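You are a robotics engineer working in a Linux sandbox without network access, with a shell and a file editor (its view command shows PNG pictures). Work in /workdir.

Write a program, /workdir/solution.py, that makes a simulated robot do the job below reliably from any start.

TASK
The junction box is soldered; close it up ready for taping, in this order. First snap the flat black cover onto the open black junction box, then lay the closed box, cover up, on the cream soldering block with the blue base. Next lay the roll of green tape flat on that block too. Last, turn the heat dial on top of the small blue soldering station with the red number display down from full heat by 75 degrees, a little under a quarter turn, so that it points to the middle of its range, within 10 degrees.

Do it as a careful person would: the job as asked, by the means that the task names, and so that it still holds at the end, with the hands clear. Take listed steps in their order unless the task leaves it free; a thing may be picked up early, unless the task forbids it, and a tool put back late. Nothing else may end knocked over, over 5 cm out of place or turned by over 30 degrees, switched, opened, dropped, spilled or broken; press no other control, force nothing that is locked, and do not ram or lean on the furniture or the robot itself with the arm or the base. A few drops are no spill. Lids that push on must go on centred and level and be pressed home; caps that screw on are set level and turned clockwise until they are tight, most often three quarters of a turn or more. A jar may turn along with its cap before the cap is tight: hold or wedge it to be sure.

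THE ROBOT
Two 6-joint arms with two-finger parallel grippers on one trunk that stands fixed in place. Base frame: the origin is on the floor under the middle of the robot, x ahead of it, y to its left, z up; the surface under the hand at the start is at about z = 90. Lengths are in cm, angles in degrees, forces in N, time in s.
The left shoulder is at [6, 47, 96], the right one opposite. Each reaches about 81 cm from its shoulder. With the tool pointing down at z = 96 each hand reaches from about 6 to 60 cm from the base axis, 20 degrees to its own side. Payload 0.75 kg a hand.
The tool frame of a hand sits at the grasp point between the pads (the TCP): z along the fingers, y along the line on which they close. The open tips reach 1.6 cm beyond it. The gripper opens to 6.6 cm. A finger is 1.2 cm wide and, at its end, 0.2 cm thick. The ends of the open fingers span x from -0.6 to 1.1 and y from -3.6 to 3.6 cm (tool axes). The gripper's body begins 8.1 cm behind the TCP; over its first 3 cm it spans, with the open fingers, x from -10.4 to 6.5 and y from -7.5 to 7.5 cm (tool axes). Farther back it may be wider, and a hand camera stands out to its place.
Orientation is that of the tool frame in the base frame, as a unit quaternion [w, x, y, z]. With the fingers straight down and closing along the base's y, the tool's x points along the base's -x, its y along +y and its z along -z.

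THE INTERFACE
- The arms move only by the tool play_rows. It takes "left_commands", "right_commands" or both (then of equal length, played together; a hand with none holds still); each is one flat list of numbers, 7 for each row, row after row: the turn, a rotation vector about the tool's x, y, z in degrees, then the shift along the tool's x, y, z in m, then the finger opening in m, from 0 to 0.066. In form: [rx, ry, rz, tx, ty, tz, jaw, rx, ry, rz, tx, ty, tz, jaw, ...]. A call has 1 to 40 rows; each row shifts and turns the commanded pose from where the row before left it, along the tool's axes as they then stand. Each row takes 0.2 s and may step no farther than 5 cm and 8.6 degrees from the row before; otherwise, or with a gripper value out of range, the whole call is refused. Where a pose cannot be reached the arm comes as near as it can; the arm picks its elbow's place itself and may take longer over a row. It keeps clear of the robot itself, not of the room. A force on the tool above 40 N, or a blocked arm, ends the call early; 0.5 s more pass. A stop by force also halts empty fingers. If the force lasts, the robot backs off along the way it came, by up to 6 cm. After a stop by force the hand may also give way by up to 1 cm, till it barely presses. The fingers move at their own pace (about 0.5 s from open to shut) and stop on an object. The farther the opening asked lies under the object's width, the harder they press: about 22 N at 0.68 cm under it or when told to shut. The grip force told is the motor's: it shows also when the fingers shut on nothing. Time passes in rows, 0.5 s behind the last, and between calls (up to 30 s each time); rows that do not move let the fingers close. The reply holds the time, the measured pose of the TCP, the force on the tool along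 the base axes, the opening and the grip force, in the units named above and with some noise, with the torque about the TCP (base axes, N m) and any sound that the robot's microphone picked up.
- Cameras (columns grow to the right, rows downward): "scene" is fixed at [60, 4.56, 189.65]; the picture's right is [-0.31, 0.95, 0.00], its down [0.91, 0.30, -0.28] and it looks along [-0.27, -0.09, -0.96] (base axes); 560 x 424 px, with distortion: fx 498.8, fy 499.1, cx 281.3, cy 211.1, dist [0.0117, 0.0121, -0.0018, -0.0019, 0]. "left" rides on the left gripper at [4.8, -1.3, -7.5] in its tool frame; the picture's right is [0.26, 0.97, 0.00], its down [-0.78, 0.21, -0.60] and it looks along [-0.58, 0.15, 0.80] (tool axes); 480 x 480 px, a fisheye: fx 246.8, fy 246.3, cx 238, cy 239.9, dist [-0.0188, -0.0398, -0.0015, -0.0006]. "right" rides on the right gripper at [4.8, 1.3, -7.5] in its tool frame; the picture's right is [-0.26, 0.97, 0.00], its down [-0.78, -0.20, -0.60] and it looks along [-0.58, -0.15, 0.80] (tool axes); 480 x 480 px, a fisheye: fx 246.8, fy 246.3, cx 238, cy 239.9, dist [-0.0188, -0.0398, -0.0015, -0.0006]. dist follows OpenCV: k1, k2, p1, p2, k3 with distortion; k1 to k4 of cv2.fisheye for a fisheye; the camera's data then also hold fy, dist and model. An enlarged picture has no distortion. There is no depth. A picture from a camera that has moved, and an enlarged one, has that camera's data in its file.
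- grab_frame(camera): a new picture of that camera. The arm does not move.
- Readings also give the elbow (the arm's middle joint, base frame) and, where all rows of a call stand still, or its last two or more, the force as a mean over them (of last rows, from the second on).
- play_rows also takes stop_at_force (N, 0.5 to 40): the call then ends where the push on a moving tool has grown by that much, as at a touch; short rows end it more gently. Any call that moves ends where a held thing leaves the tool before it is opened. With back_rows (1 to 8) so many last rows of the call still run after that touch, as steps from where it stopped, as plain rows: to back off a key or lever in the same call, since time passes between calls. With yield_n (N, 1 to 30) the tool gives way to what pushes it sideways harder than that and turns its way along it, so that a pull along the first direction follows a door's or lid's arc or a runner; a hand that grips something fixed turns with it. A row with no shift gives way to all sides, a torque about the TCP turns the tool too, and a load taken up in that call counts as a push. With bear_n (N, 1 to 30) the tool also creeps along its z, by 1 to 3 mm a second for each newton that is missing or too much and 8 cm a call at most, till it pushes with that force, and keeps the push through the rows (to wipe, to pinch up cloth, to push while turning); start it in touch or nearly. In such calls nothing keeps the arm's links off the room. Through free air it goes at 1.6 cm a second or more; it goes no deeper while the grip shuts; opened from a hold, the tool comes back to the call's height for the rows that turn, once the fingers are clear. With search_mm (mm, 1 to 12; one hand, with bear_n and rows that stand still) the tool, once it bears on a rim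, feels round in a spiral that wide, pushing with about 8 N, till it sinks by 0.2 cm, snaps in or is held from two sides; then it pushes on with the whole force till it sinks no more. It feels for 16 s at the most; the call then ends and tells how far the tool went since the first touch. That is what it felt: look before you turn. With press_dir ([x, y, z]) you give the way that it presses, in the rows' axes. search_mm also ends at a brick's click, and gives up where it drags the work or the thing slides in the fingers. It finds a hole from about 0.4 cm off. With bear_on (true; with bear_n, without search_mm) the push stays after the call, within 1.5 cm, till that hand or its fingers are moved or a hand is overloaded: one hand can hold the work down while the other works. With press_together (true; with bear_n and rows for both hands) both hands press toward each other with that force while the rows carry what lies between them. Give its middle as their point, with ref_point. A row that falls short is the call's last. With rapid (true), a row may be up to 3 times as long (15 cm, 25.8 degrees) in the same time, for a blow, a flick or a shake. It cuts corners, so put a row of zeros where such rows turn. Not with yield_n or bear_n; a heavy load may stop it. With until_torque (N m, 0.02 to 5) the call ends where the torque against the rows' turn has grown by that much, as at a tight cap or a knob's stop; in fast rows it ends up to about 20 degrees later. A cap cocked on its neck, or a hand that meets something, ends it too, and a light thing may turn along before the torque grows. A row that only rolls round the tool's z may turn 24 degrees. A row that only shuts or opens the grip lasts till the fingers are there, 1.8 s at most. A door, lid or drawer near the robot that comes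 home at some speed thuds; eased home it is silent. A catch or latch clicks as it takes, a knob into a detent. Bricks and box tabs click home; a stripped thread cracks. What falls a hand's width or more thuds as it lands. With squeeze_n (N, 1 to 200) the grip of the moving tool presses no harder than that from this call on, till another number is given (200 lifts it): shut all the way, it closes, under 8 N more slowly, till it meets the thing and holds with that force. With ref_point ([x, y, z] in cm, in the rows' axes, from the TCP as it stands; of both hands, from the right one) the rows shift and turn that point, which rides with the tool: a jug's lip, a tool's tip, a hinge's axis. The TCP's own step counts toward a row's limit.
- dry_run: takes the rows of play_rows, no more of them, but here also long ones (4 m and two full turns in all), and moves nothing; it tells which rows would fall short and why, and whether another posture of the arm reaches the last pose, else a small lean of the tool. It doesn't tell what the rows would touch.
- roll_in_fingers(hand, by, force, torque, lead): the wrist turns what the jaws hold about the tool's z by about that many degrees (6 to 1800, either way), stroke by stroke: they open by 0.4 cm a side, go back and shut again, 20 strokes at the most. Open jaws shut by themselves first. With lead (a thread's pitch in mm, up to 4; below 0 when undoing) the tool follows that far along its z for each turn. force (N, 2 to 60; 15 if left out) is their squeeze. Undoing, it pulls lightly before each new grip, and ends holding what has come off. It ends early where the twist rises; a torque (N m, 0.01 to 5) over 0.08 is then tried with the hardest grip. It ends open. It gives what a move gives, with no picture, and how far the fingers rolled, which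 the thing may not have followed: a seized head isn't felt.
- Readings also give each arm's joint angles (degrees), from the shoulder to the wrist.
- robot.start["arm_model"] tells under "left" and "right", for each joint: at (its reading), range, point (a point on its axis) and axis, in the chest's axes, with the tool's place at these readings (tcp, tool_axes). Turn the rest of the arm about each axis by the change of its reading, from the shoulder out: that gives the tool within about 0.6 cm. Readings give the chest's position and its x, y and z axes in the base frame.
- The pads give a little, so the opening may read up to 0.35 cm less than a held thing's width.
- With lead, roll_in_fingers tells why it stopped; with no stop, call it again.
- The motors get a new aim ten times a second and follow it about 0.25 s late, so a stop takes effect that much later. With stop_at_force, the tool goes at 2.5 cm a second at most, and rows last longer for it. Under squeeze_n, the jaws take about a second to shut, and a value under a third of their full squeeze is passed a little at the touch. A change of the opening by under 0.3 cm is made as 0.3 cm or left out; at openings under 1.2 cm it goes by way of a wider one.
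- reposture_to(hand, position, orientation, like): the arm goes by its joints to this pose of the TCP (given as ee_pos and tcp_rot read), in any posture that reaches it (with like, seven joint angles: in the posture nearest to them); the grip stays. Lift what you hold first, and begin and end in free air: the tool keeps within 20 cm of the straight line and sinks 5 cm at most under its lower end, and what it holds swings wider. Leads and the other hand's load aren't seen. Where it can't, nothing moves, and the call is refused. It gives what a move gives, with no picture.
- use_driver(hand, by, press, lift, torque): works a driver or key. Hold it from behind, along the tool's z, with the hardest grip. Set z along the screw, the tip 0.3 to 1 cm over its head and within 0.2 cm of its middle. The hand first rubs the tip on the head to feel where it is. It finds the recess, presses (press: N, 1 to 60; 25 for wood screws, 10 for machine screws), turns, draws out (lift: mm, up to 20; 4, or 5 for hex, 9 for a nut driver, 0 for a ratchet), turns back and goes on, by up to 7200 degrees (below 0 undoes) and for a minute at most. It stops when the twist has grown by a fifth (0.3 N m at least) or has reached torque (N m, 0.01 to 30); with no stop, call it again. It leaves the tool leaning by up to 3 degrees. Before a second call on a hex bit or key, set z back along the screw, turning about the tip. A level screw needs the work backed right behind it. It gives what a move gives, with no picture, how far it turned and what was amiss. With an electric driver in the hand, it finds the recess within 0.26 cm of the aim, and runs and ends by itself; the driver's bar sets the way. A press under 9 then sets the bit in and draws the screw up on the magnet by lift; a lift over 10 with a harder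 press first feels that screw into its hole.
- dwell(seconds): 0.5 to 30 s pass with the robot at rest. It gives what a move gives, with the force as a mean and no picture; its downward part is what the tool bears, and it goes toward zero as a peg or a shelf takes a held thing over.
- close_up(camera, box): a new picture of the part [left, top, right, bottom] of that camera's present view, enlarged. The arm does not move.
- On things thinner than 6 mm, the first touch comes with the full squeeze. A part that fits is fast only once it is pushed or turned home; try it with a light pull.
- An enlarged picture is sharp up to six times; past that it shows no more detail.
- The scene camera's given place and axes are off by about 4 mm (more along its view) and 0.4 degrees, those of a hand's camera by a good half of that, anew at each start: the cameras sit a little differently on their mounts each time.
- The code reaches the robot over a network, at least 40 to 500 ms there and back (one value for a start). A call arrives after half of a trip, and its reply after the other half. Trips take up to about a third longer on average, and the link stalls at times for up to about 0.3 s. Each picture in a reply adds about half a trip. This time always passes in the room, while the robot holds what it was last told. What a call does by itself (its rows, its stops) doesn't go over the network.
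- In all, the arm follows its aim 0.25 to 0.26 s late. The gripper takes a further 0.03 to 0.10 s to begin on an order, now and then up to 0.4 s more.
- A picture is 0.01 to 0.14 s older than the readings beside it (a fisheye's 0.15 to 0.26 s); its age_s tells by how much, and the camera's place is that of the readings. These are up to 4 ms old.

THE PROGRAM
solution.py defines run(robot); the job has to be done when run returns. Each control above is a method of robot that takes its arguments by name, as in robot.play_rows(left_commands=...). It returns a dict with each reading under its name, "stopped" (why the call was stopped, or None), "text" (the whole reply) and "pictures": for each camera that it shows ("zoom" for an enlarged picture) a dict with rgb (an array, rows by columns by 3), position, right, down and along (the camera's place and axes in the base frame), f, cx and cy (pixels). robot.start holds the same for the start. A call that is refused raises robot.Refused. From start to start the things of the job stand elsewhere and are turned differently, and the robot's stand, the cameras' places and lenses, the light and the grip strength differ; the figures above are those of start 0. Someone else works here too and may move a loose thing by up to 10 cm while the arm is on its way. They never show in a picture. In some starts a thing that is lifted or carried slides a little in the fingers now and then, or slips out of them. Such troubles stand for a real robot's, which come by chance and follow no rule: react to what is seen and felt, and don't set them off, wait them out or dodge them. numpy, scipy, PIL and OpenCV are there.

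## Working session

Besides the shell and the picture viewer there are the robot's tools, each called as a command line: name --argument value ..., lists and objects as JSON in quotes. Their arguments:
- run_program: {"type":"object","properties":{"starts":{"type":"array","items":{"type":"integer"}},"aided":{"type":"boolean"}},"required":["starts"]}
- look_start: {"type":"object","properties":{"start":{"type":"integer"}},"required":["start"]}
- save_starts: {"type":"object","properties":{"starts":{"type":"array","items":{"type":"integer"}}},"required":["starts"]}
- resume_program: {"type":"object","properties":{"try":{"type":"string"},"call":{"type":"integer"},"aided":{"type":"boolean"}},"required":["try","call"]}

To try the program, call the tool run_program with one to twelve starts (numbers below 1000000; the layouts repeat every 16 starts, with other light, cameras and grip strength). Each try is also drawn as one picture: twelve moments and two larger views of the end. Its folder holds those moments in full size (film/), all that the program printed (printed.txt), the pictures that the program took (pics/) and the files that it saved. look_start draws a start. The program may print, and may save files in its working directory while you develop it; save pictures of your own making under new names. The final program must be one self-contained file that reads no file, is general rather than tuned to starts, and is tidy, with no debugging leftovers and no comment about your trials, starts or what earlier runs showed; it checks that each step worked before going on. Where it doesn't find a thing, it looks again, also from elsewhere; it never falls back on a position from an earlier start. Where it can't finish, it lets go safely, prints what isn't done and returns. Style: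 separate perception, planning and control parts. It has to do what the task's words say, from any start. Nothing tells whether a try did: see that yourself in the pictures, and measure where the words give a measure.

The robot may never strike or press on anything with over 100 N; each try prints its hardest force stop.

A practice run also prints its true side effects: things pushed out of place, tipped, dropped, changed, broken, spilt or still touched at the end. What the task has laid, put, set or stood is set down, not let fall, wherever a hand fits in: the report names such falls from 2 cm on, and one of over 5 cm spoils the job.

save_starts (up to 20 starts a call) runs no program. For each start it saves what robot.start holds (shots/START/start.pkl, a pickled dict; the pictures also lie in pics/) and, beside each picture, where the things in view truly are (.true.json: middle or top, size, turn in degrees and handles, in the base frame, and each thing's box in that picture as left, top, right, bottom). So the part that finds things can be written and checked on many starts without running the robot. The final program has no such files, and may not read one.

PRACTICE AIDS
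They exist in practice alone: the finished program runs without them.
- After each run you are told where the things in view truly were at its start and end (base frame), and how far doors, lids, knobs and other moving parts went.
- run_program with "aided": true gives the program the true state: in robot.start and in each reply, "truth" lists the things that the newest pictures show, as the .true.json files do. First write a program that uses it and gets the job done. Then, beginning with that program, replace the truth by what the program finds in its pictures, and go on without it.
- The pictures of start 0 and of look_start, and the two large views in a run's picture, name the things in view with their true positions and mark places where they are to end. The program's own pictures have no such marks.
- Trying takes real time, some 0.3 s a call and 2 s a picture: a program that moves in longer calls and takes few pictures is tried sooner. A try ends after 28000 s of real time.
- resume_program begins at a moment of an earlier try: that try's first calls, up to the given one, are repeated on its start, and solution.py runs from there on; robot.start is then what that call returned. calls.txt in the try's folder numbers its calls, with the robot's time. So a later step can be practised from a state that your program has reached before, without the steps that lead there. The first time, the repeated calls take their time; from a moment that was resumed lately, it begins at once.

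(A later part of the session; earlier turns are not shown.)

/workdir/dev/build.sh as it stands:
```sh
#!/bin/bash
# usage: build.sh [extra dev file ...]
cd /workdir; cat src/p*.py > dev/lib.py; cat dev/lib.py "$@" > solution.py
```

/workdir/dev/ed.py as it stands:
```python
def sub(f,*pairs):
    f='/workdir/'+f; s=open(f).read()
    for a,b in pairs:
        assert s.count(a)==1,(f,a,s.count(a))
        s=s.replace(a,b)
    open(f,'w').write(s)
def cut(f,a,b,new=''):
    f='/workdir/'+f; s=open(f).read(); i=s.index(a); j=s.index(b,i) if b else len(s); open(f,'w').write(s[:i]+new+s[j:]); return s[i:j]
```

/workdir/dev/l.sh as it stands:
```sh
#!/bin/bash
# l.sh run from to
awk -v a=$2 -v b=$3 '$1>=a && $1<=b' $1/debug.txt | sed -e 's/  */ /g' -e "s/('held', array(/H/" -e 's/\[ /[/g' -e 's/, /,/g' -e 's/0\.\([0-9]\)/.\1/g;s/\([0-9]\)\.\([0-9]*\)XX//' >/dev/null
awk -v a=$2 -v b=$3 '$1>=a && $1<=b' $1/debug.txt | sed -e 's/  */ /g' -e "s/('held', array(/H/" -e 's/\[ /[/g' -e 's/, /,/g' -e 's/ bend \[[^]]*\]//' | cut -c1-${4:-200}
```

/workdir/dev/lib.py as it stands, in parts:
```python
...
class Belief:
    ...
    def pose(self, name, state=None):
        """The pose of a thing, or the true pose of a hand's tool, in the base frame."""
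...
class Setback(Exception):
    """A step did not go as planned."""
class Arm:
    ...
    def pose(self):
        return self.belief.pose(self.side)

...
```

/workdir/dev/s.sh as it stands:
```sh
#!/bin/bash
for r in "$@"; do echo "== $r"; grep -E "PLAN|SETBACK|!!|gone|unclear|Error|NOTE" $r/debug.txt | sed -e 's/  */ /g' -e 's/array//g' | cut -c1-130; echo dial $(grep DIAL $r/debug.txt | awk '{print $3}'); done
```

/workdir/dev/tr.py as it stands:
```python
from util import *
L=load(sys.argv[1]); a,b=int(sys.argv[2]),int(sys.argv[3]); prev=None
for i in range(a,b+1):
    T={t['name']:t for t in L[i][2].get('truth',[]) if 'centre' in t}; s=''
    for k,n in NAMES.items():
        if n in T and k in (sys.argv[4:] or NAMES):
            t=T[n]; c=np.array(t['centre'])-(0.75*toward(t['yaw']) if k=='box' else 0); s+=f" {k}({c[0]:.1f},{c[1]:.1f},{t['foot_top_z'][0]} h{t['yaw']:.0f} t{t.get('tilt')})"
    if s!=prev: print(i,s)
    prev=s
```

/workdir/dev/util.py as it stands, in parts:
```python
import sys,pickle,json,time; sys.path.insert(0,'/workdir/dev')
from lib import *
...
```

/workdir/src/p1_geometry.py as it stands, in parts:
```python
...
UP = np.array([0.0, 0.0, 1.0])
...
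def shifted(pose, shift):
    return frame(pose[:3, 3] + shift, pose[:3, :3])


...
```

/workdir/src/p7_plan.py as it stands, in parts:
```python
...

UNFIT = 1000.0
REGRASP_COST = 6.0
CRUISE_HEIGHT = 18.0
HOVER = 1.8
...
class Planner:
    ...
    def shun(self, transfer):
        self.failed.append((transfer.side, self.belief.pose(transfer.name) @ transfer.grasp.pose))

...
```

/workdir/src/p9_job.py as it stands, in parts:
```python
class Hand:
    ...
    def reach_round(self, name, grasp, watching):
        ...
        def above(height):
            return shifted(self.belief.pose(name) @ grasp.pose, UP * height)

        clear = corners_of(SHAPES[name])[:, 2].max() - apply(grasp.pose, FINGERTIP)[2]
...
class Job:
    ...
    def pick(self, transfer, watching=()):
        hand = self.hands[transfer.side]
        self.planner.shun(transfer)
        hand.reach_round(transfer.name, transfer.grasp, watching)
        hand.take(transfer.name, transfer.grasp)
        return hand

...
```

run_program --starts '[43,45,37,46]' --aided true

```text
start 43: the program ran to its end; ended at 346 s after 249 calls; force stops 0; side effects: none; picture: runs/026_start43/film.png
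truly, at the start (base frame, cm): middle junction box middle [44.2, 1.5, 90.8], turned 71.0 degrees; soldering block top [59.0, 9.0, 92.0], turned -92.0 degrees; insulating tape middle [46.0, 11.0, 90.9], turned -90.0 degrees; soldering heat dial middle [73.0, -20.0, 98.5], turned to 75.0 degrees (shut -75.0, open 75.0); flux dish middle [37.0, 15.0, 91.4], turned -90.0 degrees; middle junction box lid middle [37.0, -1.0, 90.3], turned -90.0 degrees; soldering iron cord middle [45.1, -22.2, 90.8]; soldering iron middle [53.7, -13.3, 95.0], turned -90.0 degrees; soldering iron stand middle [55.7, -13.5, 93.6], turned -90.0 degrees; soldering block middle [59.0, 9.0, 91.0], turned -92.0 degrees; soldering tip cleaner middle [59.5, -6.5, 92.1], turned -90.0 degrees; grey bench drawer middle [45.2, 10.0, 73.9], slid to 0.0 (shut 0.0, open 36.0); test button middle [65.5, 32.5, 105.6], slid to -0.0 (shut 0.0, open 0.5)
truly, at the end (base frame, cm): middle junction box middle [35.5, -8.3, 90.8], turned -47.0 degrees; soldering block top [59.0, 9.0, 92.0], turned -92.0 degrees; insulating tape middle [46.0, 11.0, 90.9], turned -90.0 degrees; soldering heat dial middle [73.0, -20.0, 98.5], turned to 75.0 degrees (shut -75.0, open 75.0); flux dish middle [37.0, 15.0, 91.4], turned -90.0 degrees; soldering iron cord middle [45.1, -22.2, 90.8]
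truly, parts that move: soldering heat dial turns from -75 (shut) to 75 (open) degrees: 75 at the start, 75 to 75 on the way, 75 at the end; grey bench drawer slides from 0 (shut) to 360 (open) mm: 0 at the start, 0 to 0 on the way, 0 at the end; test button slides from 0 (shut) to 5 (open) mm: -0 at the start, -0 to -0 on the way, -0 at the end; cell tester power switch turns from 8 (shut) to -8 (open) degrees: 8 at the start, 8 to 8 on the way, 8 at the end; cell tester drawer slides from 0 (shut) to 165 (open) mm: 0 at the start, 0 to 0 on the way, 0 at the end
Setback: injected slip
Not done: snap the cover onto the box.
Not done: lay the closed box on the block.

start 45: the program ran to its end; ended at 247 s after 149 calls; force stops 0; side effects: none; picture: runs/026_start45/film.png
truly, at the start (base frame, cm): middle junction box middle [40.3, 2.6, 90.8], turned 75.0 degrees; soldering block top [56.9, 19.1, 92.0], turned -74.0 degrees; insulating tape middle [40.8, 21.8, 90.9], turned 77.0 degrees; soldering heat dial middle [68.0, -15.0, 98.5], turned to 75.0 degrees (shut -75.0, open 75.0); flux dish middle [32.0, 20.0, 91.4], turned -90.0 degrees; middle junction box lid middle [32.0, 4.0, 90.3], turned -90.0 degrees; soldering iron middle [48.8, -8.3, 95.0], turned -90.0 degrees; soldering iron cord middle [40.1, -17.2, 90.8]; soldering iron stand middle [50.8, -8.5, 93.6], turned -90.0 degrees; soldering block middle [56.9, 19.1, 91.0], turned -74.0 degrees; soldering tip cleaner middle [54.5, -1.5, 92.1], turned -90.0 degrees; test button middle [60.5, 37.5, 105.6], slid to -0.0 (shut 0.0, open 0.5); grey bench drawer middle [40.2, 15.0, 73.9], slid to 0.0 (shut 0.0, open 36.0); cell tester power switch middle [60.5, 43.5, 105.7],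 turned to 8.0 degrees (shut 8.0, open -8.0)
truly, at the end (base frame, cm): middle junction box middle [57.5, 15.4, 92.8], turned 137.0 degrees; soldering block top [57.0, 19.1, 92.0], turned -73.0 degrees; insulating tape middle [40.8, 21.8, 90.9], turned 77.0 degrees; soldering heat dial middle [68.0, -15.0, 98.5], turned to 75.0 degrees (shut -75.0, open 75.0); flux dish middle [32.0, 20.0, 91.4], turned -90.0 degrees; test button middle [60.5, 37.5, 105.6], slid to -0.0 (shut 0.0, open 0.5); cell tester power switch middle [60.5, 43.5, 105.7], turned to 8.0 degrees (shut 8.0, open -8.0); soldering iron cord middle [40.1, -17.2, 90.8]
truly, parts that move: soldering heat dial turns from -75 (shut) to 75 (open) degrees: 75 at the start, 75 to 75 on the way, 75 at the end; test button slides from 0 (shut) to 5 (open) mm: -0 at the start, -0 to -0 on the way, -0 at the end; grey bench drawer slides from 0 (shut) to 360 (open) mm: 0 at the start, 0 to 0 on the way, 0 at the end; cell tester power switch turns from 8 (shut) to -8 (open) degrees: 8 at the start, 8 to 8 on the way, 8 at the end; cell tester drawer slides from 0 (shut) to 165 (open) mm: 0 at the start, 0 to 0 on the way, 0 at the end; stop button slides from 0 (shut) to 5 (open) mm: -0 at the start, -0 to -0 on the way, -0 at the end
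Setback: injected slip
Setback: injected slip
Setback: the fingers did not get round the closed box

start 37: the program ran to its end; ended at 231 s after 170 calls; force stops 0; side effects: none; picture: runs/026_start37/film.png
truly, at the start (base frame, cm): middle junction box middle [43.6, 2.9, 90.8], turned -67.0 degrees; soldering block top [59.0, 14.0, 92.0], turned -92.0 degrees; insulating tape middle [45.5, 12.8, 90.9], turned 96.0 degrees; soldering heat dial middle [73.0, -15.0, 98.5], turned to 75.0 degrees (shut -75.0, open 75.0); flux dish middle [37.0, 20.0, 91.4], turned -90.0 degrees; middle junction box lid middle [37.0, 4.0, 90.3], turned -90.0 degrees; soldering iron cord middle [45.1, -17.2, 90.8]; soldering iron middle [53.7, -8.3, 95.0], turned -90.0 degrees; soldering iron stand middle [55.7, -8.5, 93.6], turned -90.0 degrees; soldering block middle [59.0, 14.0, 91.0], turned -92.0 degrees; soldering tip cleaner middle [59.5, -1.5, 92.1], turned -90.0 degrees; grey bench drawer middle [45.2, 15.0, 73.9], slid to 0.0 (shut 0.0, open 36.0); test button middle [65.5, 37.5, 105.6], slid to -0.0 (shut 0.0, open 0.5); cell tester power switch middle [65.5, 43.5, 105.7], turned to 8.0 degrees (shut 8.0, open -8.0)
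truly, at the end (base frame, cm): middle junction box middle [59.5, 10.6, 92.8], turned -33.0 degrees; soldering block top [59.0, 14.0, 92.0], turned -92.0 degrees; insulating tape middle [45.5, 12.8, 90.9], turned 96.0 degrees; soldering heat dial middle [73.0, -15.0, 98.5], turned to 75.0 degrees (shut -75.0, open 75.0); flux dish middle [37.0, 20.0, 91.4], turned -90.0 degrees; soldering iron cord middle [45.1, -17.2, 90.8]
truly, parts that move: soldering heat dial turns from -75 (shut) to 75 (open) degrees: 75 at the start, 75 to 75 on the way, 75 at the end; grey bench drawer slides from 0 (shut) to 360 (open) mm: 0 at the start, 0 to 0 on the way, 0 at the end; test button slides from 0 (shut) to 5 (open) mm: -0 at the start, -0 to -0 on the way, -0 at the end; cell tester power switch turns from 8 (shut) to -8 (open) degrees: 8 at the start, 8 to 8 on the way, 8 at the end; cell tester drawer slides from 0 (shut) to 165 (open) mm: 0 at the start, 0 to 0 on the way, 0 at the end
Setback: the box is not where it was
Setback: injected slip
Setback: injected slip

start 46: the program ran to its end; ended at 231 s after 167 calls; force stops 0; side effects: jbox tipped; picture: runs/026_start46/film.png
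truly, at the start (base frame, cm): middle junction box middle [38.7, 5.5, 90.8], turned 169.0 degrees; soldering block top [54.0, 14.0, 92.0], turned -92.0 degrees; insulating tape middle [41.3, 18.9, 90.9], turned 88.0 degrees; soldering heat dial middle [68.0, -15.0, 98.5], turned to 75.0 degrees (shut -75.0, open 75.0); flux dish middle [32.0, 20.0, 91.4], turned -90.0 degrees; middle junction box lid middle [32.0, 4.0, 90.3], turned -90.0 degrees; soldering iron middle [48.8, -8.3, 95.0], turned -90.0 degrees; soldering iron cord middle [40.1, -17.2, 90.8]; soldering iron stand middle [50.8, -8.5, 93.6], turned -90.0 degrees; soldering block middle [54.0, 14.0, 91.0], turned -92.0 degrees; soldering tip cleaner middle [54.5, -1.5, 92.1], turned -90.0 degrees; test button middle [60.5, 37.5, 105.6], slid to -0.0 (shut 0.0, open 0.5); grey bench drawer middle [40.2, 15.0, 73.9], slid to 0.0 (shut 0.0, open 36.0); cell tester drawer middle [60.2, 47.5, 93.1], slid to 0.0 (shut 0.0, open 16.5)
truly, at the end (base frame, cm): middle junction box middle [42.5, 7.6, 91.8], turned 96.0 degrees; soldering block top [54.0, 14.0, 92.0], turned -92.0 degrees; insulating tape middle [41.3, 18.9, 90.9], turned 88.0 degrees; soldering heat dial middle [68.0, -15.0, 98.5], turned to 75.0 degrees (shut -75.0, open 75.0); flux dish middle [32.0, 20.0, 91.4], turned -90.0 degrees; middle junction box lid middle [41.5, 6.7, 91.9], turned -84.0 degrees; soldering block middle [54.0, 14.0, 91.0], turned -92.0 degrees; soldering iron middle [48.8, -8.3, 95.0], turned -90.0 degrees; grey bench drawer middle [40.2, 15.0, 73.9], slid to 0.0 (shut 0.0, open 36.0); soldering tip cleaner middle [54.5, -1.5, 92.1], turned -90.0 degrees; soldering iron stand middle [50.7, -8.5, 93.6], turned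 -90.0 degrees; soldering iron cord middle [40.1, -17.2, 90.8]; cell tester drawer middle [60.2, 47.5, 93.1], slid to 0.0 (shut 0.0, open 16.5); cell tester middle [63.5, 47.5, 97.5], turned -90.0 degrees
truly, parts that move: soldering heat dial turns from -75 (shut) to 75 (open) degrees: 75 at the start, 75 to 75 on the way, 75 at the end; test button slides from 0 (shut) to 5 (open) mm: -0 at the start, -0 to -0 on the way, -0 at the end; grey bench drawer slides from 0 (shut) to 360 (open) mm: 0 at the start, 0 to 0 on the way, 0 at the end; cell tester drawer slides from 0 (shut) to 165 (open) mm: 0 at the start, 0 to 0 on the way, 0 at the end; cell tester power switch turns from 8 (shut) to -8 (open) degrees: 8 at the start, 8 to 8 on the way, 8 at the end
Setback: injected slip
Setback: injected slip
Setback: the closed box is not where it was
Setback: the closed box is not where it was
Setback: the left arm stopped: left hand out of reach, approached as far as the arm can
Setback: the left arm stopped: left hand out of reach, approached as far as the arm can
Setback: the left arm stopped: left hand out of reach, approached as far as the arm can
Setback: the left arm stopped: left hand out of reach, approached as far as the arm can
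Setback: the left arm stopped: left hand out of reach, approached as far as the arm can
Not done: lay the closed box on the block.
```

```bash
cd /workdir && for s in 43 45 37 46; do dev/s.sh runs/026_start$s | grep -vE "unclear|gone" | head -16 | cut -c1-110;  n=$(grep "NOTE drop cover" runs/026_start$s/debug.txt | awk '{print $1}'); python3 dev/tr.py runs/026_start$s $((n+2)) $((n+2)) box cover; done
```

```text
== runs/026_start43
14 PLAN cover cost 0.6 right lean 26 x 0 open 5.2 to (42.62,1.38,91.37 h71 t0)
24 NOTE drop cover [-1.63 1.83 0. ]
27 SETBACK injected slip
40 PLAN box cost 16.9 left lean 26 x 5 open 2.6 to (33.64,-7.63,90.00 h101 t0)
69 PLAN box cost 10.5 left lean 26 x 0 open 5.0 to (33.93,-7.48,90.00 h102 t0)
100 PLAN box cost 10.5 right lean 10 x 0 open 5.0 to (34.31,-7.50,90.00 h102 t0)
129 PLAN box cost 13.8 right lean 8 x 0 open 5.0 to (34.32,-7.58,90.00 h-17 t0)
159 PLAN box cost 13.6 right lean 0 x 0 open 5.0 to (34.23,-7.35,90.00 h-18 t0)
188 PLAN box cost 13.2 left lean 33 x 0 open 5.0 to (34.22,-7.23,90.00 h-48 t0)
218 PLAN box cost 12.8 left lean 26 x 0 open 5.0 to (34.18,-7.26,90.00 h-47 t0)
dial
26  box(43.9,0.8,90.0 h70 t0) cover(40.7,0.1,89.8 h-110 t37)
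== runs/026_start45
14 PLAN cover cost 0.8 left lean 18 x 0 open 5.2 to (39.51,2.46,91.37 h75 t0)
26 NOTE drop cover [ 1.68 -2.49 0. ]
29 SETBACK injected slip
42 PLAN cover cost 2.3 left lean 33 x 0 open 5.2 to (38.94,9.39,91.37 h75 t0)
63 !! snap None
73 PLAN closed box cost 1.3 left lean 26 x 0 open 5.2 to (57.76,15.44,92.00 h151 t0)
83 NOTE drop closed box 1.0
86 SETBACK injected slip
102 PLAN closed box cost 0.8 left lean 26 x 0 open 5.2 to (57.71,15.41,91.99 h151 t0)
113 SETBACK the fingers did not get round the closed box
121 PLAN closed box cost 6.2 left lean 40 x 0 open 5.2 to (57.75,15.38,91.98 h136 t0)
dial
28  box(40.1,1.9,90.0 h75 t0) cover(44.6,2.0,90.0 h-109 t0)
== runs/026_start37
14 PLAN cover cost 1.0 left lean 18 x 0 open 5.2 to (42.71,4.30,91.37 h113 t0)
18 SETBACK the box is not where it was
29 PLAN cover cost 1.9 left lean 40 x 0 open 5.2 to (45.00,0.18,91.37 h113 t0)
42 NOTE drop cover [-0.8 2.49 0. ]
45 SETBACK injected slip
57 PLAN box cost 10.8 left lean 26 x 0 open 5.0 to (36.02,9.15,90.00 h-67 t0)
87 PLAN cover cost 0.3 left lean 26 x 0 open 5.2 to (36.03,9.15,91.37 h113 t0)
107 !! snap None
117 PLAN closed box cost 1.5 left lean 33 x 0 open 5.2 to (58.69,10.95,92.01 h-32 t0)
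127 NOTE drop closed box 1.7
130 SETBACK injected slip
146 PLAN closed box cost 1.3 left lean 33 x 0 open 5.2 to (58.71,10.94,92.02 h-32 t0)
dial
44  box(45.5,0.2,90.0 h-67 t0) cover(41.9,-2.6,90.0 h-58 t0)
== runs/026_start46
14 PLAN cover cost 1.4 left lean 10 x 0 open 5.2 to (38.83,4.96,91.37 h169 t0)
24 NOTE drop cover [ 0.63 -2.36 0. ]
27 SETBACK injected slip
39 PLAN box cost 9.6 left lean 26 x 0 open 5.0 to (33.01,2.35,90.00 h109 t0)
68 PLAN cover cost 0.2 left lean 10 x 0 open 5.2 to (32.98,2.44,91.37 h110 t0)
85 !! snap None
95 PLAN closed box cost 0.8 left lean 26 x 0 open 5.2 to (53.72,9.79,92.01 h133 t0)
106 NOTE drop closed box -0.2
109 SETBACK injected slip
125 PLAN closed box cost 2.4 left lean 18 x 0 open 5.2 to (53.67,10.78,92.01 h148 t0)
132 SETBACK the closed box is not where it was
145 PLAN closed box cost 4.0 left lean 18 x 1 open 5.2 to (53.69,10.77,92.00 h148 t0)
148 !! pop None
149 SETBACK the closed box is not where it was
162 PLAN closed box cost 1057.7 left lean 47 x -2 open 4.5 to (54.73,9.76,92.00 h-62 t0)
26  box(39.4,5.4,90.0 h169 t0) cover(39.4,9.8,90.0 h3 t90)
```

```bash
cd /workdir && python3 dev/tr.py runs/026_start43 40 70 box cover; dev/l.sh runs/026_start43 62 70 120 | grep -E "verify"; python3 dev/tr.py runs/026_start46 106 150 box cover;  dev/l.sh runs/026_start46 118 150 150 | grep -vE "    mv|see scene"
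```

```text
40  box(43.9,0.8,90.0 h70 t0)
41  box(43.9,0.8,90.0 h70 t0) cover(40.7,0.1,89.8 h-110 t37)
48  box(44.0,0.6,90.0 h71 t1) cover(40.7,-0.1,89.8 h-110 t39)
49  box(43.9,0.6,91.5 h70 t0) cover(40.9,-0.4,90.0 h-88 t95)
51  box(34.7,-8.0,91.5 h100 t4) cover(39.3,-0.2,90.0 h-94 t180)
53  box(34.8,-7.6,90.0 h102 t4) cover(39.3,-0.2,90.0 h-94 t180)
54  box(35.0,-7.7,90.0 h102 t3) cover(39.3,-0.2,90.0 h-94 t180)
55  box(35.1,-7.7,90.0 h102 t3) cover(39.3,-0.2,90.0 h-94 t180)
56  box(35.0,-7.7,90.0 h101 t0) cover(39.3,-0.2,90.0 h-94 t180)
58  box(35.0,-7.7,90.0 h101 t0)
70  box(35.0,-7.7,90.0 h101 t0) cover(39.3,-0.2,90.0 h-94 t180)
63 verify tape there 1.00 (44.87,11.41,90.01 h-2 t0)
64 verify box there 1.02 (33.93,-7.48,90.00 h102 t0)
66 verify cover unclear 0.09 (39.85,0.28,90.99 h71 t36)
67 verify cover unclear 0.41 (38.25,0.00,90.00 h90 t0)
68 verify cover unclear 0.40 (34.26,-7.84,91.65 h102 t0)
69 verify cover unclear 0.44 (23.25,-3.25,90.00 h6 t0)
106  box(33.5,2.4,91.7 h110 t0) cover(33.4,2.4,93.1 h-70 t0)
107  box(47.6,7.8,93.9 h126 t0) cover(47.6,7.8,95.4 h-54 t0)
108  box(46.7,7.7,89.6 h117 t30) cover(46.2,7.8,91.1 h-63 t30)
109  box(46.3,7.6,89.6 h118 t27) cover(45.9,7.7,91.2 h-62 t27)
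113  box(46.3,7.6,89.6 h118 t27)
126  box(46.3,7.6,89.6 h118 t27) cover(45.9,7.7,91.2 h-62 t27)
131  box(45.5,7.3,89.8 h106 t85) cover(44.6,7.0,90.0 h-74 t85)
132  box(45.5,7.3,89.9 h106 t85) cover(44.6,7.0,90.0 h-74 t85)
133  box(45.4,7.2,90.0 h109 t89) cover(44.5,6.9,90.0 h-71 t89)
134  box(45.2,7.1,90.1 h109 t94)
146  box(45.2,7.1,90.1 h109 t94) cover(44.4,6.8,90.0 h-71 t94)
148  box(42.7,7.0,90.0 h95 t87) cover(41.6,6.9,90.0 h-83 t88)
150  box(42.6,6.9,90.0 h96 t87) cover(41.5,6.7,90.0 h-84 t88)
118 verify box unclear 0.46 (74.00,-13.99,100.31 h84 t0)
119 verify box unclear 0.22 (74.00,-15.77,100.31 h-90 t0)
120 verify box gone 0.27 (23.50,-13.00,90.00 h72 t0)
121 verify box unclear 0.11 (45.66,7.23,91.25 h112 t25)
122 verify box gone 0.17 (23.00,-15.00,90.00 h72 t0)
124 verify tape there 1.00 (41.20,18.79,90.02 h1 t0)
125 verify closed box there 0.98 (46.33,7.44,91.14 h117 t26)
125 PLAN closed box cost 2.4 left lean 18 x 0 open 5.2 to (53.67,10.78,92.01 h148 t0)
126 mv l [45.46 7.21 101.31] err [-0.07 -0.04 0.08] F [1.6,-1.5,7.1] 5.15
127 see left ['closed box'] leftF:37/0/11 block:10/0/0 station:31/13/6 closed box:68/0/7 chi 6 [0.04 0.12 -0.07 0.24 0.19 0.24] 
128 mv l [45.52 7.29 96.66] err [-0.05 0.08 0.07] F [2.3,-0.1,6.4] 5.15
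129 see left ['closed box'] leftF:36/0/4 block:19/0/0 station:16/17/7 closed box:78/1/11 chi 3 [0.01 -0.01 -0.08 0.08 0.03 -0.06] 
130 mv l [45.55 7.25 95.79] err [-0.08 0. -0.03] F [-0.3,0.3,6.1] 5.15
131 mv l [45.55 7.25 93.79] err [-0.14 -0.16 -0.11] F [-1.3,1.7,4.3] 5.16
132 see left [] leftF:39/0/1 block:13/5/0 station:9/14/4 closed box:12/27/65 chi 0 [-0.01 0.01 -0. -0.01 -0.01 -0.01] 
132 SETBACK the closed box is not where it was
133 mv l [45.42 7.09 96.69] err [0.07 0.04 0.09] F [0.9,-0.7,-9.0] 5.15
134 mv l [21.82 39.95 117.57] err [-0.6 0.46 0.46] F [7.9,-4.8,7.8] 6.55
136 verify block there 1.07 (53.83,13.77,90.01 h88 t0)
137 verify station there 1.02 (67.61,-15.33,90.01 h-0 t0)
139 verify tape there 1.00 (41.14,18.79,90.02 h1 t0)
140 verify closed box unclear 0.21 (46.44,7.48,91.54 h117 t26)
141 verify closed box unclear 0.50 (56.25,-8.75,90.00 h180 t0)
142 verify closed box unclear 0.60 (20.25,-40.75,90.00 h90 t0)
143 verify closed box unclear 0.39 (53.75,-8.75,90.00 h180 t0)
144 verify closed box unclear -0.03 (45.63,6.45,91.01 h-78 t34)
145 verify closed box unclear 0.35 (48.75,-7.25,90.00 h0 t0)
145 PLAN closed box cost 4.0 left lean 18 x 1 open 5.2 to (53.69,10.77,92.00 h148 t0)
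146 mv l [45.1 8.12 101.46] err [-0.07 0.07 0.12] F [0.5,-1.5,6.7] 5.15
147 see left ['closed box'] leftF:40/0/8 block:11/3/0 station:33/13/7 closed box:20/24/29 chi 2 [0. 0. 0. 0. 0. 0.] 
147 see left ['closed box'] leftF:40/0/8 block:11/4/0 station:33/13/7 closed box:17/25/33 chi 4 [0. 0. 0. 0. 0. 0.] 
147 see left ['closed box'] leftF:40/0/8 block:14/5/0 station:34/13/7 closed box:27/2/22 chi 97 [0.17 0.14 0.07 -0.11 0. 0.03] 
148 !! pop None
148 mv l [40.4 11.66 93.12] err [0.91 0.35 2.34] F [-14.1,11.0,20.2] 5.04
149 see left ['closed box'] leftF:44/0/0 tape:5/76/0 closed box:3/13/16 chi 7 [0. 0. 0. 0. 0. 0.] 
149 see left ['closed box'] leftF:44/0/0 tape:6/71/0 closed box:2/12/19 chi 5 [0. 0. 0. 0. 0. 0.] 
149 see left ['closed box'] leftF:41/0/0 tape:6/65/0 closed box:16/27/58 chi 16 [0. 0. 0. 0. 0. 0.] 
149 SETBACK the closed box is not where it was
150 mv l [41.31 12.01 98.46] err [-0.7 -0.61 -0.86] F [3.9,-2.8,-7.7] 5.15
```

```bash
cd /workdir && python3 - <<'E'
import sys; sys.path.insert(0,'/workdir/dev')
from ed import *
sub('src/p9_job.py',("""            return shifted(self.belief.pose(name) @ grasp.pose, UP * height)
""","""            return self.belief.pose(name) @ shifted(grasp.pose, UP * height)
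"""),
("""        hand = self.hands[transfer.side]
        self.planner.shun(transfer)
""","""        if transfer.cost > RISKY:
            raise Setback(f"there is no safe way to move the {transfer.name}")
        hand = self.hands[transfer.side]
        self.planner.shun(transfer)
"""))
sub('src/p7_plan.py',("""UNFIT = 1000.0
""","""UNFIT = 1000.0
RISKY = 60.0
"""))
E
cat runs/0{19,20,21,22,23,24,25,26}_*/debug.txt | grep -E "see (left|right)" | grep -v "chi [0-9]* \[0. 0. 0. 0. 0. 0.\]" | grep -oE "chi [0-9]+" | awk '{print int($2/10)*10}' | sort -n | uniq -c | tr '\n' ';'; grep -E "see (left|right).*chi ([4-9][0-9]|[0-9]{3})" runs/0{19,20,21,22,23,24,25,26}_*/debug.txt | grep -v "chi [0-9]* \[0. 0. 0. 0. 0. 0.\]" | sed -e 's/  */ /g' -e 's/runs.//' -e 's/.debug.txt//' | cut -c1-210 | head -40
```

```text
   1111 0;    166 10;     29 20;      7 30;      4 40;      4 50;      2 60;      2 70;      2 90;      5 110;      1 120;      1 160;021_start3:59 see left ['closed box'] leftF:27/0/0 block:34/0/0 station:20/0/5 closed box:81/0/0 chi 50 [ 0.1 0.56 -0.12 -0.04 -0.08 0.03] ('held', array([-0.37, 0.05, -1.24, 0.39, 9.4 , -0.37]))
022_start18:84 see left [] leftF:23/0/0 block:32/0/0 station:0/19/6 tape:70/1/0 chi 70 [ 0.33 -0.26 -0.1 -0.45 -0.47 0.13] 
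024_start30:92 see left [] leftF:44/0/5 block:21/17/0 station:21/10/3 cover:18/1/0 chi 69 [ 1.27 -0.26 -0.62 -0.04 -0.68 0.62] 
024_start30:102 see right ['box'] rightF:50/0/0 block:11/3/0 station:67/3/8 box:19/5/1 chi 57 [ 0.01 -0.01 -0.02 0. 0.09 0.02] 
024_start30:119 see left ['box'] leftF:46/0/3 block:0/18/23 station:25/9/2 cover:19/0/0 box:13/0/10 chi 78 [ 0.07 0.04 -0. -0.01 -0.04 -0.03] 
024_start30:129 see right ['box'] rightF:50/0/0 block:8/4/0 station:72/3/7 box:22/3/2 chi 114 [-0.01 0.03 -0.01 0.05 0.05 0.02] 
024_start30:156 see right ['box'] rightF:50/0/0 block:9/4/0 station:79/3/7 box:21/4/1 chi 115 [-0.01 0.02 -0. 0.04 0.04 0.01] 
024_start30:183 see right ['box'] rightF:50/0/0 block:8/4/0 station:77/3/6 box:19/3/3 chi 58 [-0. 0. -0.01 0.03 0.04 0.01] 
024_start30:200 see left ['box'] leftF:45/0/4 block:0/18/22 station:23/10/5 cover:19/0/0 box:20/0/12 chi 45 [ 0.01 -0.01 0.01 -0.1 0.01 0.01] 
024_start30:210 see right ['box'] rightF:50/0/0 block:6/4/0 station:82/3/8 box:20/1/1 chi 113 [-0. 0.01 -0.01 -0. 0.02 -0.02] 
024_start32:59 see left ['cover', 'box'] leftF:30/0/0 block:24/0/0 tape:4/0/0 box:31/0/0 cover:38/0/0 chi 59 [ 0.11 -0.01 -0.09 0.07 -0.11 0.11] ('held', array([ 0.04, -0.34, -0.27, -1.29, 0.35, -0.62]))
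024_start33:47 see right ['box'] rightF:16/0/0 block:6/0/0 station:0/7/0 box:70/0/10 cover:47/0/14 chi 46 [-0.05 0.22 -0.14 -0.26 0.12 0.24] ('held', array([ 0.06, 0.05, 0.07, 0.17, -0.66, -0.6 ]))
024_start33:121 see left ['closed box'] leftF:38/0/12 block:12/0/0 station:6/6/4 closed box:47/1/16 chi 43 [-0.22 -0.12 -0.85 0.55 0.17 2.69] 
024_start33:123 see left ['closed box'] leftF:42/0/8 block:14/0/0 station:3/10/2 closed box:73/0/5 chi 97 [ 0.35 -0.99 0.12 -2.39 -0.81 1.32] 
025_start41:71 see left ['cover', 'box'] leftF:25/0/6 block:28/0/0 station:10/0/0 tape:24/3/0 box:28/0/0 cover:46/0/6 chi 40 [-0.14 -0.06 -0.06 0.44 -0.22 0.02] ('held', array([-0.07, 0.05, -0.05, 0.53, 0.08, 0
025_start43:65 see right ['cover'] rightF:40/0/0 block:37/1/0 tape:37/4/0 box:64/0/0 cover:27/1/11 chi 116 [ 0.3 0.49 -0.6 -0.26 -0.31 -0.27] 
025_start43:168 see right ['box'] rightF:49/0/0 block:32/0/0 station:20/11/0 tape:24/4/0 cover:21/5/1 box:15/4/3 chi 126 [-0.06 0.32 0.02 0.74 0.12 -0.09] 
025_start43:204 see right ['box'] rightF:43/0/6 block:24/4/0 station:47/9/6 tape:11/1/0 box:16/5/1 chi 164 [ 0.05 0. -0.03 0.02 -0.01 0.02] 
025_start43:236 see right ['box'] rightF:49/0/0 block:30/0/0 station:21/10/0 tape:21/7/0 cover:20/5/2 box:20/4/3 chi 119 [-0. 0.05 0.05 0.1 -0.02 0.01] 
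026_start43:201 see left ['box'] leftF:17/0/5 block:13/0/0 station:8/3/7 box:60/0/0 cover:26/42/3 chi 65 [ 0.04 -0.03 0.02 0.06 -0.11 0.01] ('held', array([-0.08, -0.06, -0.29, -0.08, 1.4 , -0.21]))
026_start46:147 see left ['closed box'] leftF:40/0/8 block:14/5/0 station:34/13/7 closed box:27/2/22 chi 97 [ 0.17 0.14 0.07 -0.11 0. 0.03] 
```

```bash
cd /workdir && dev/build.sh dev/rec.py && python3 -c "import ast;ast.parse(open('solution.py').read())"
```

```text
(no output)
```

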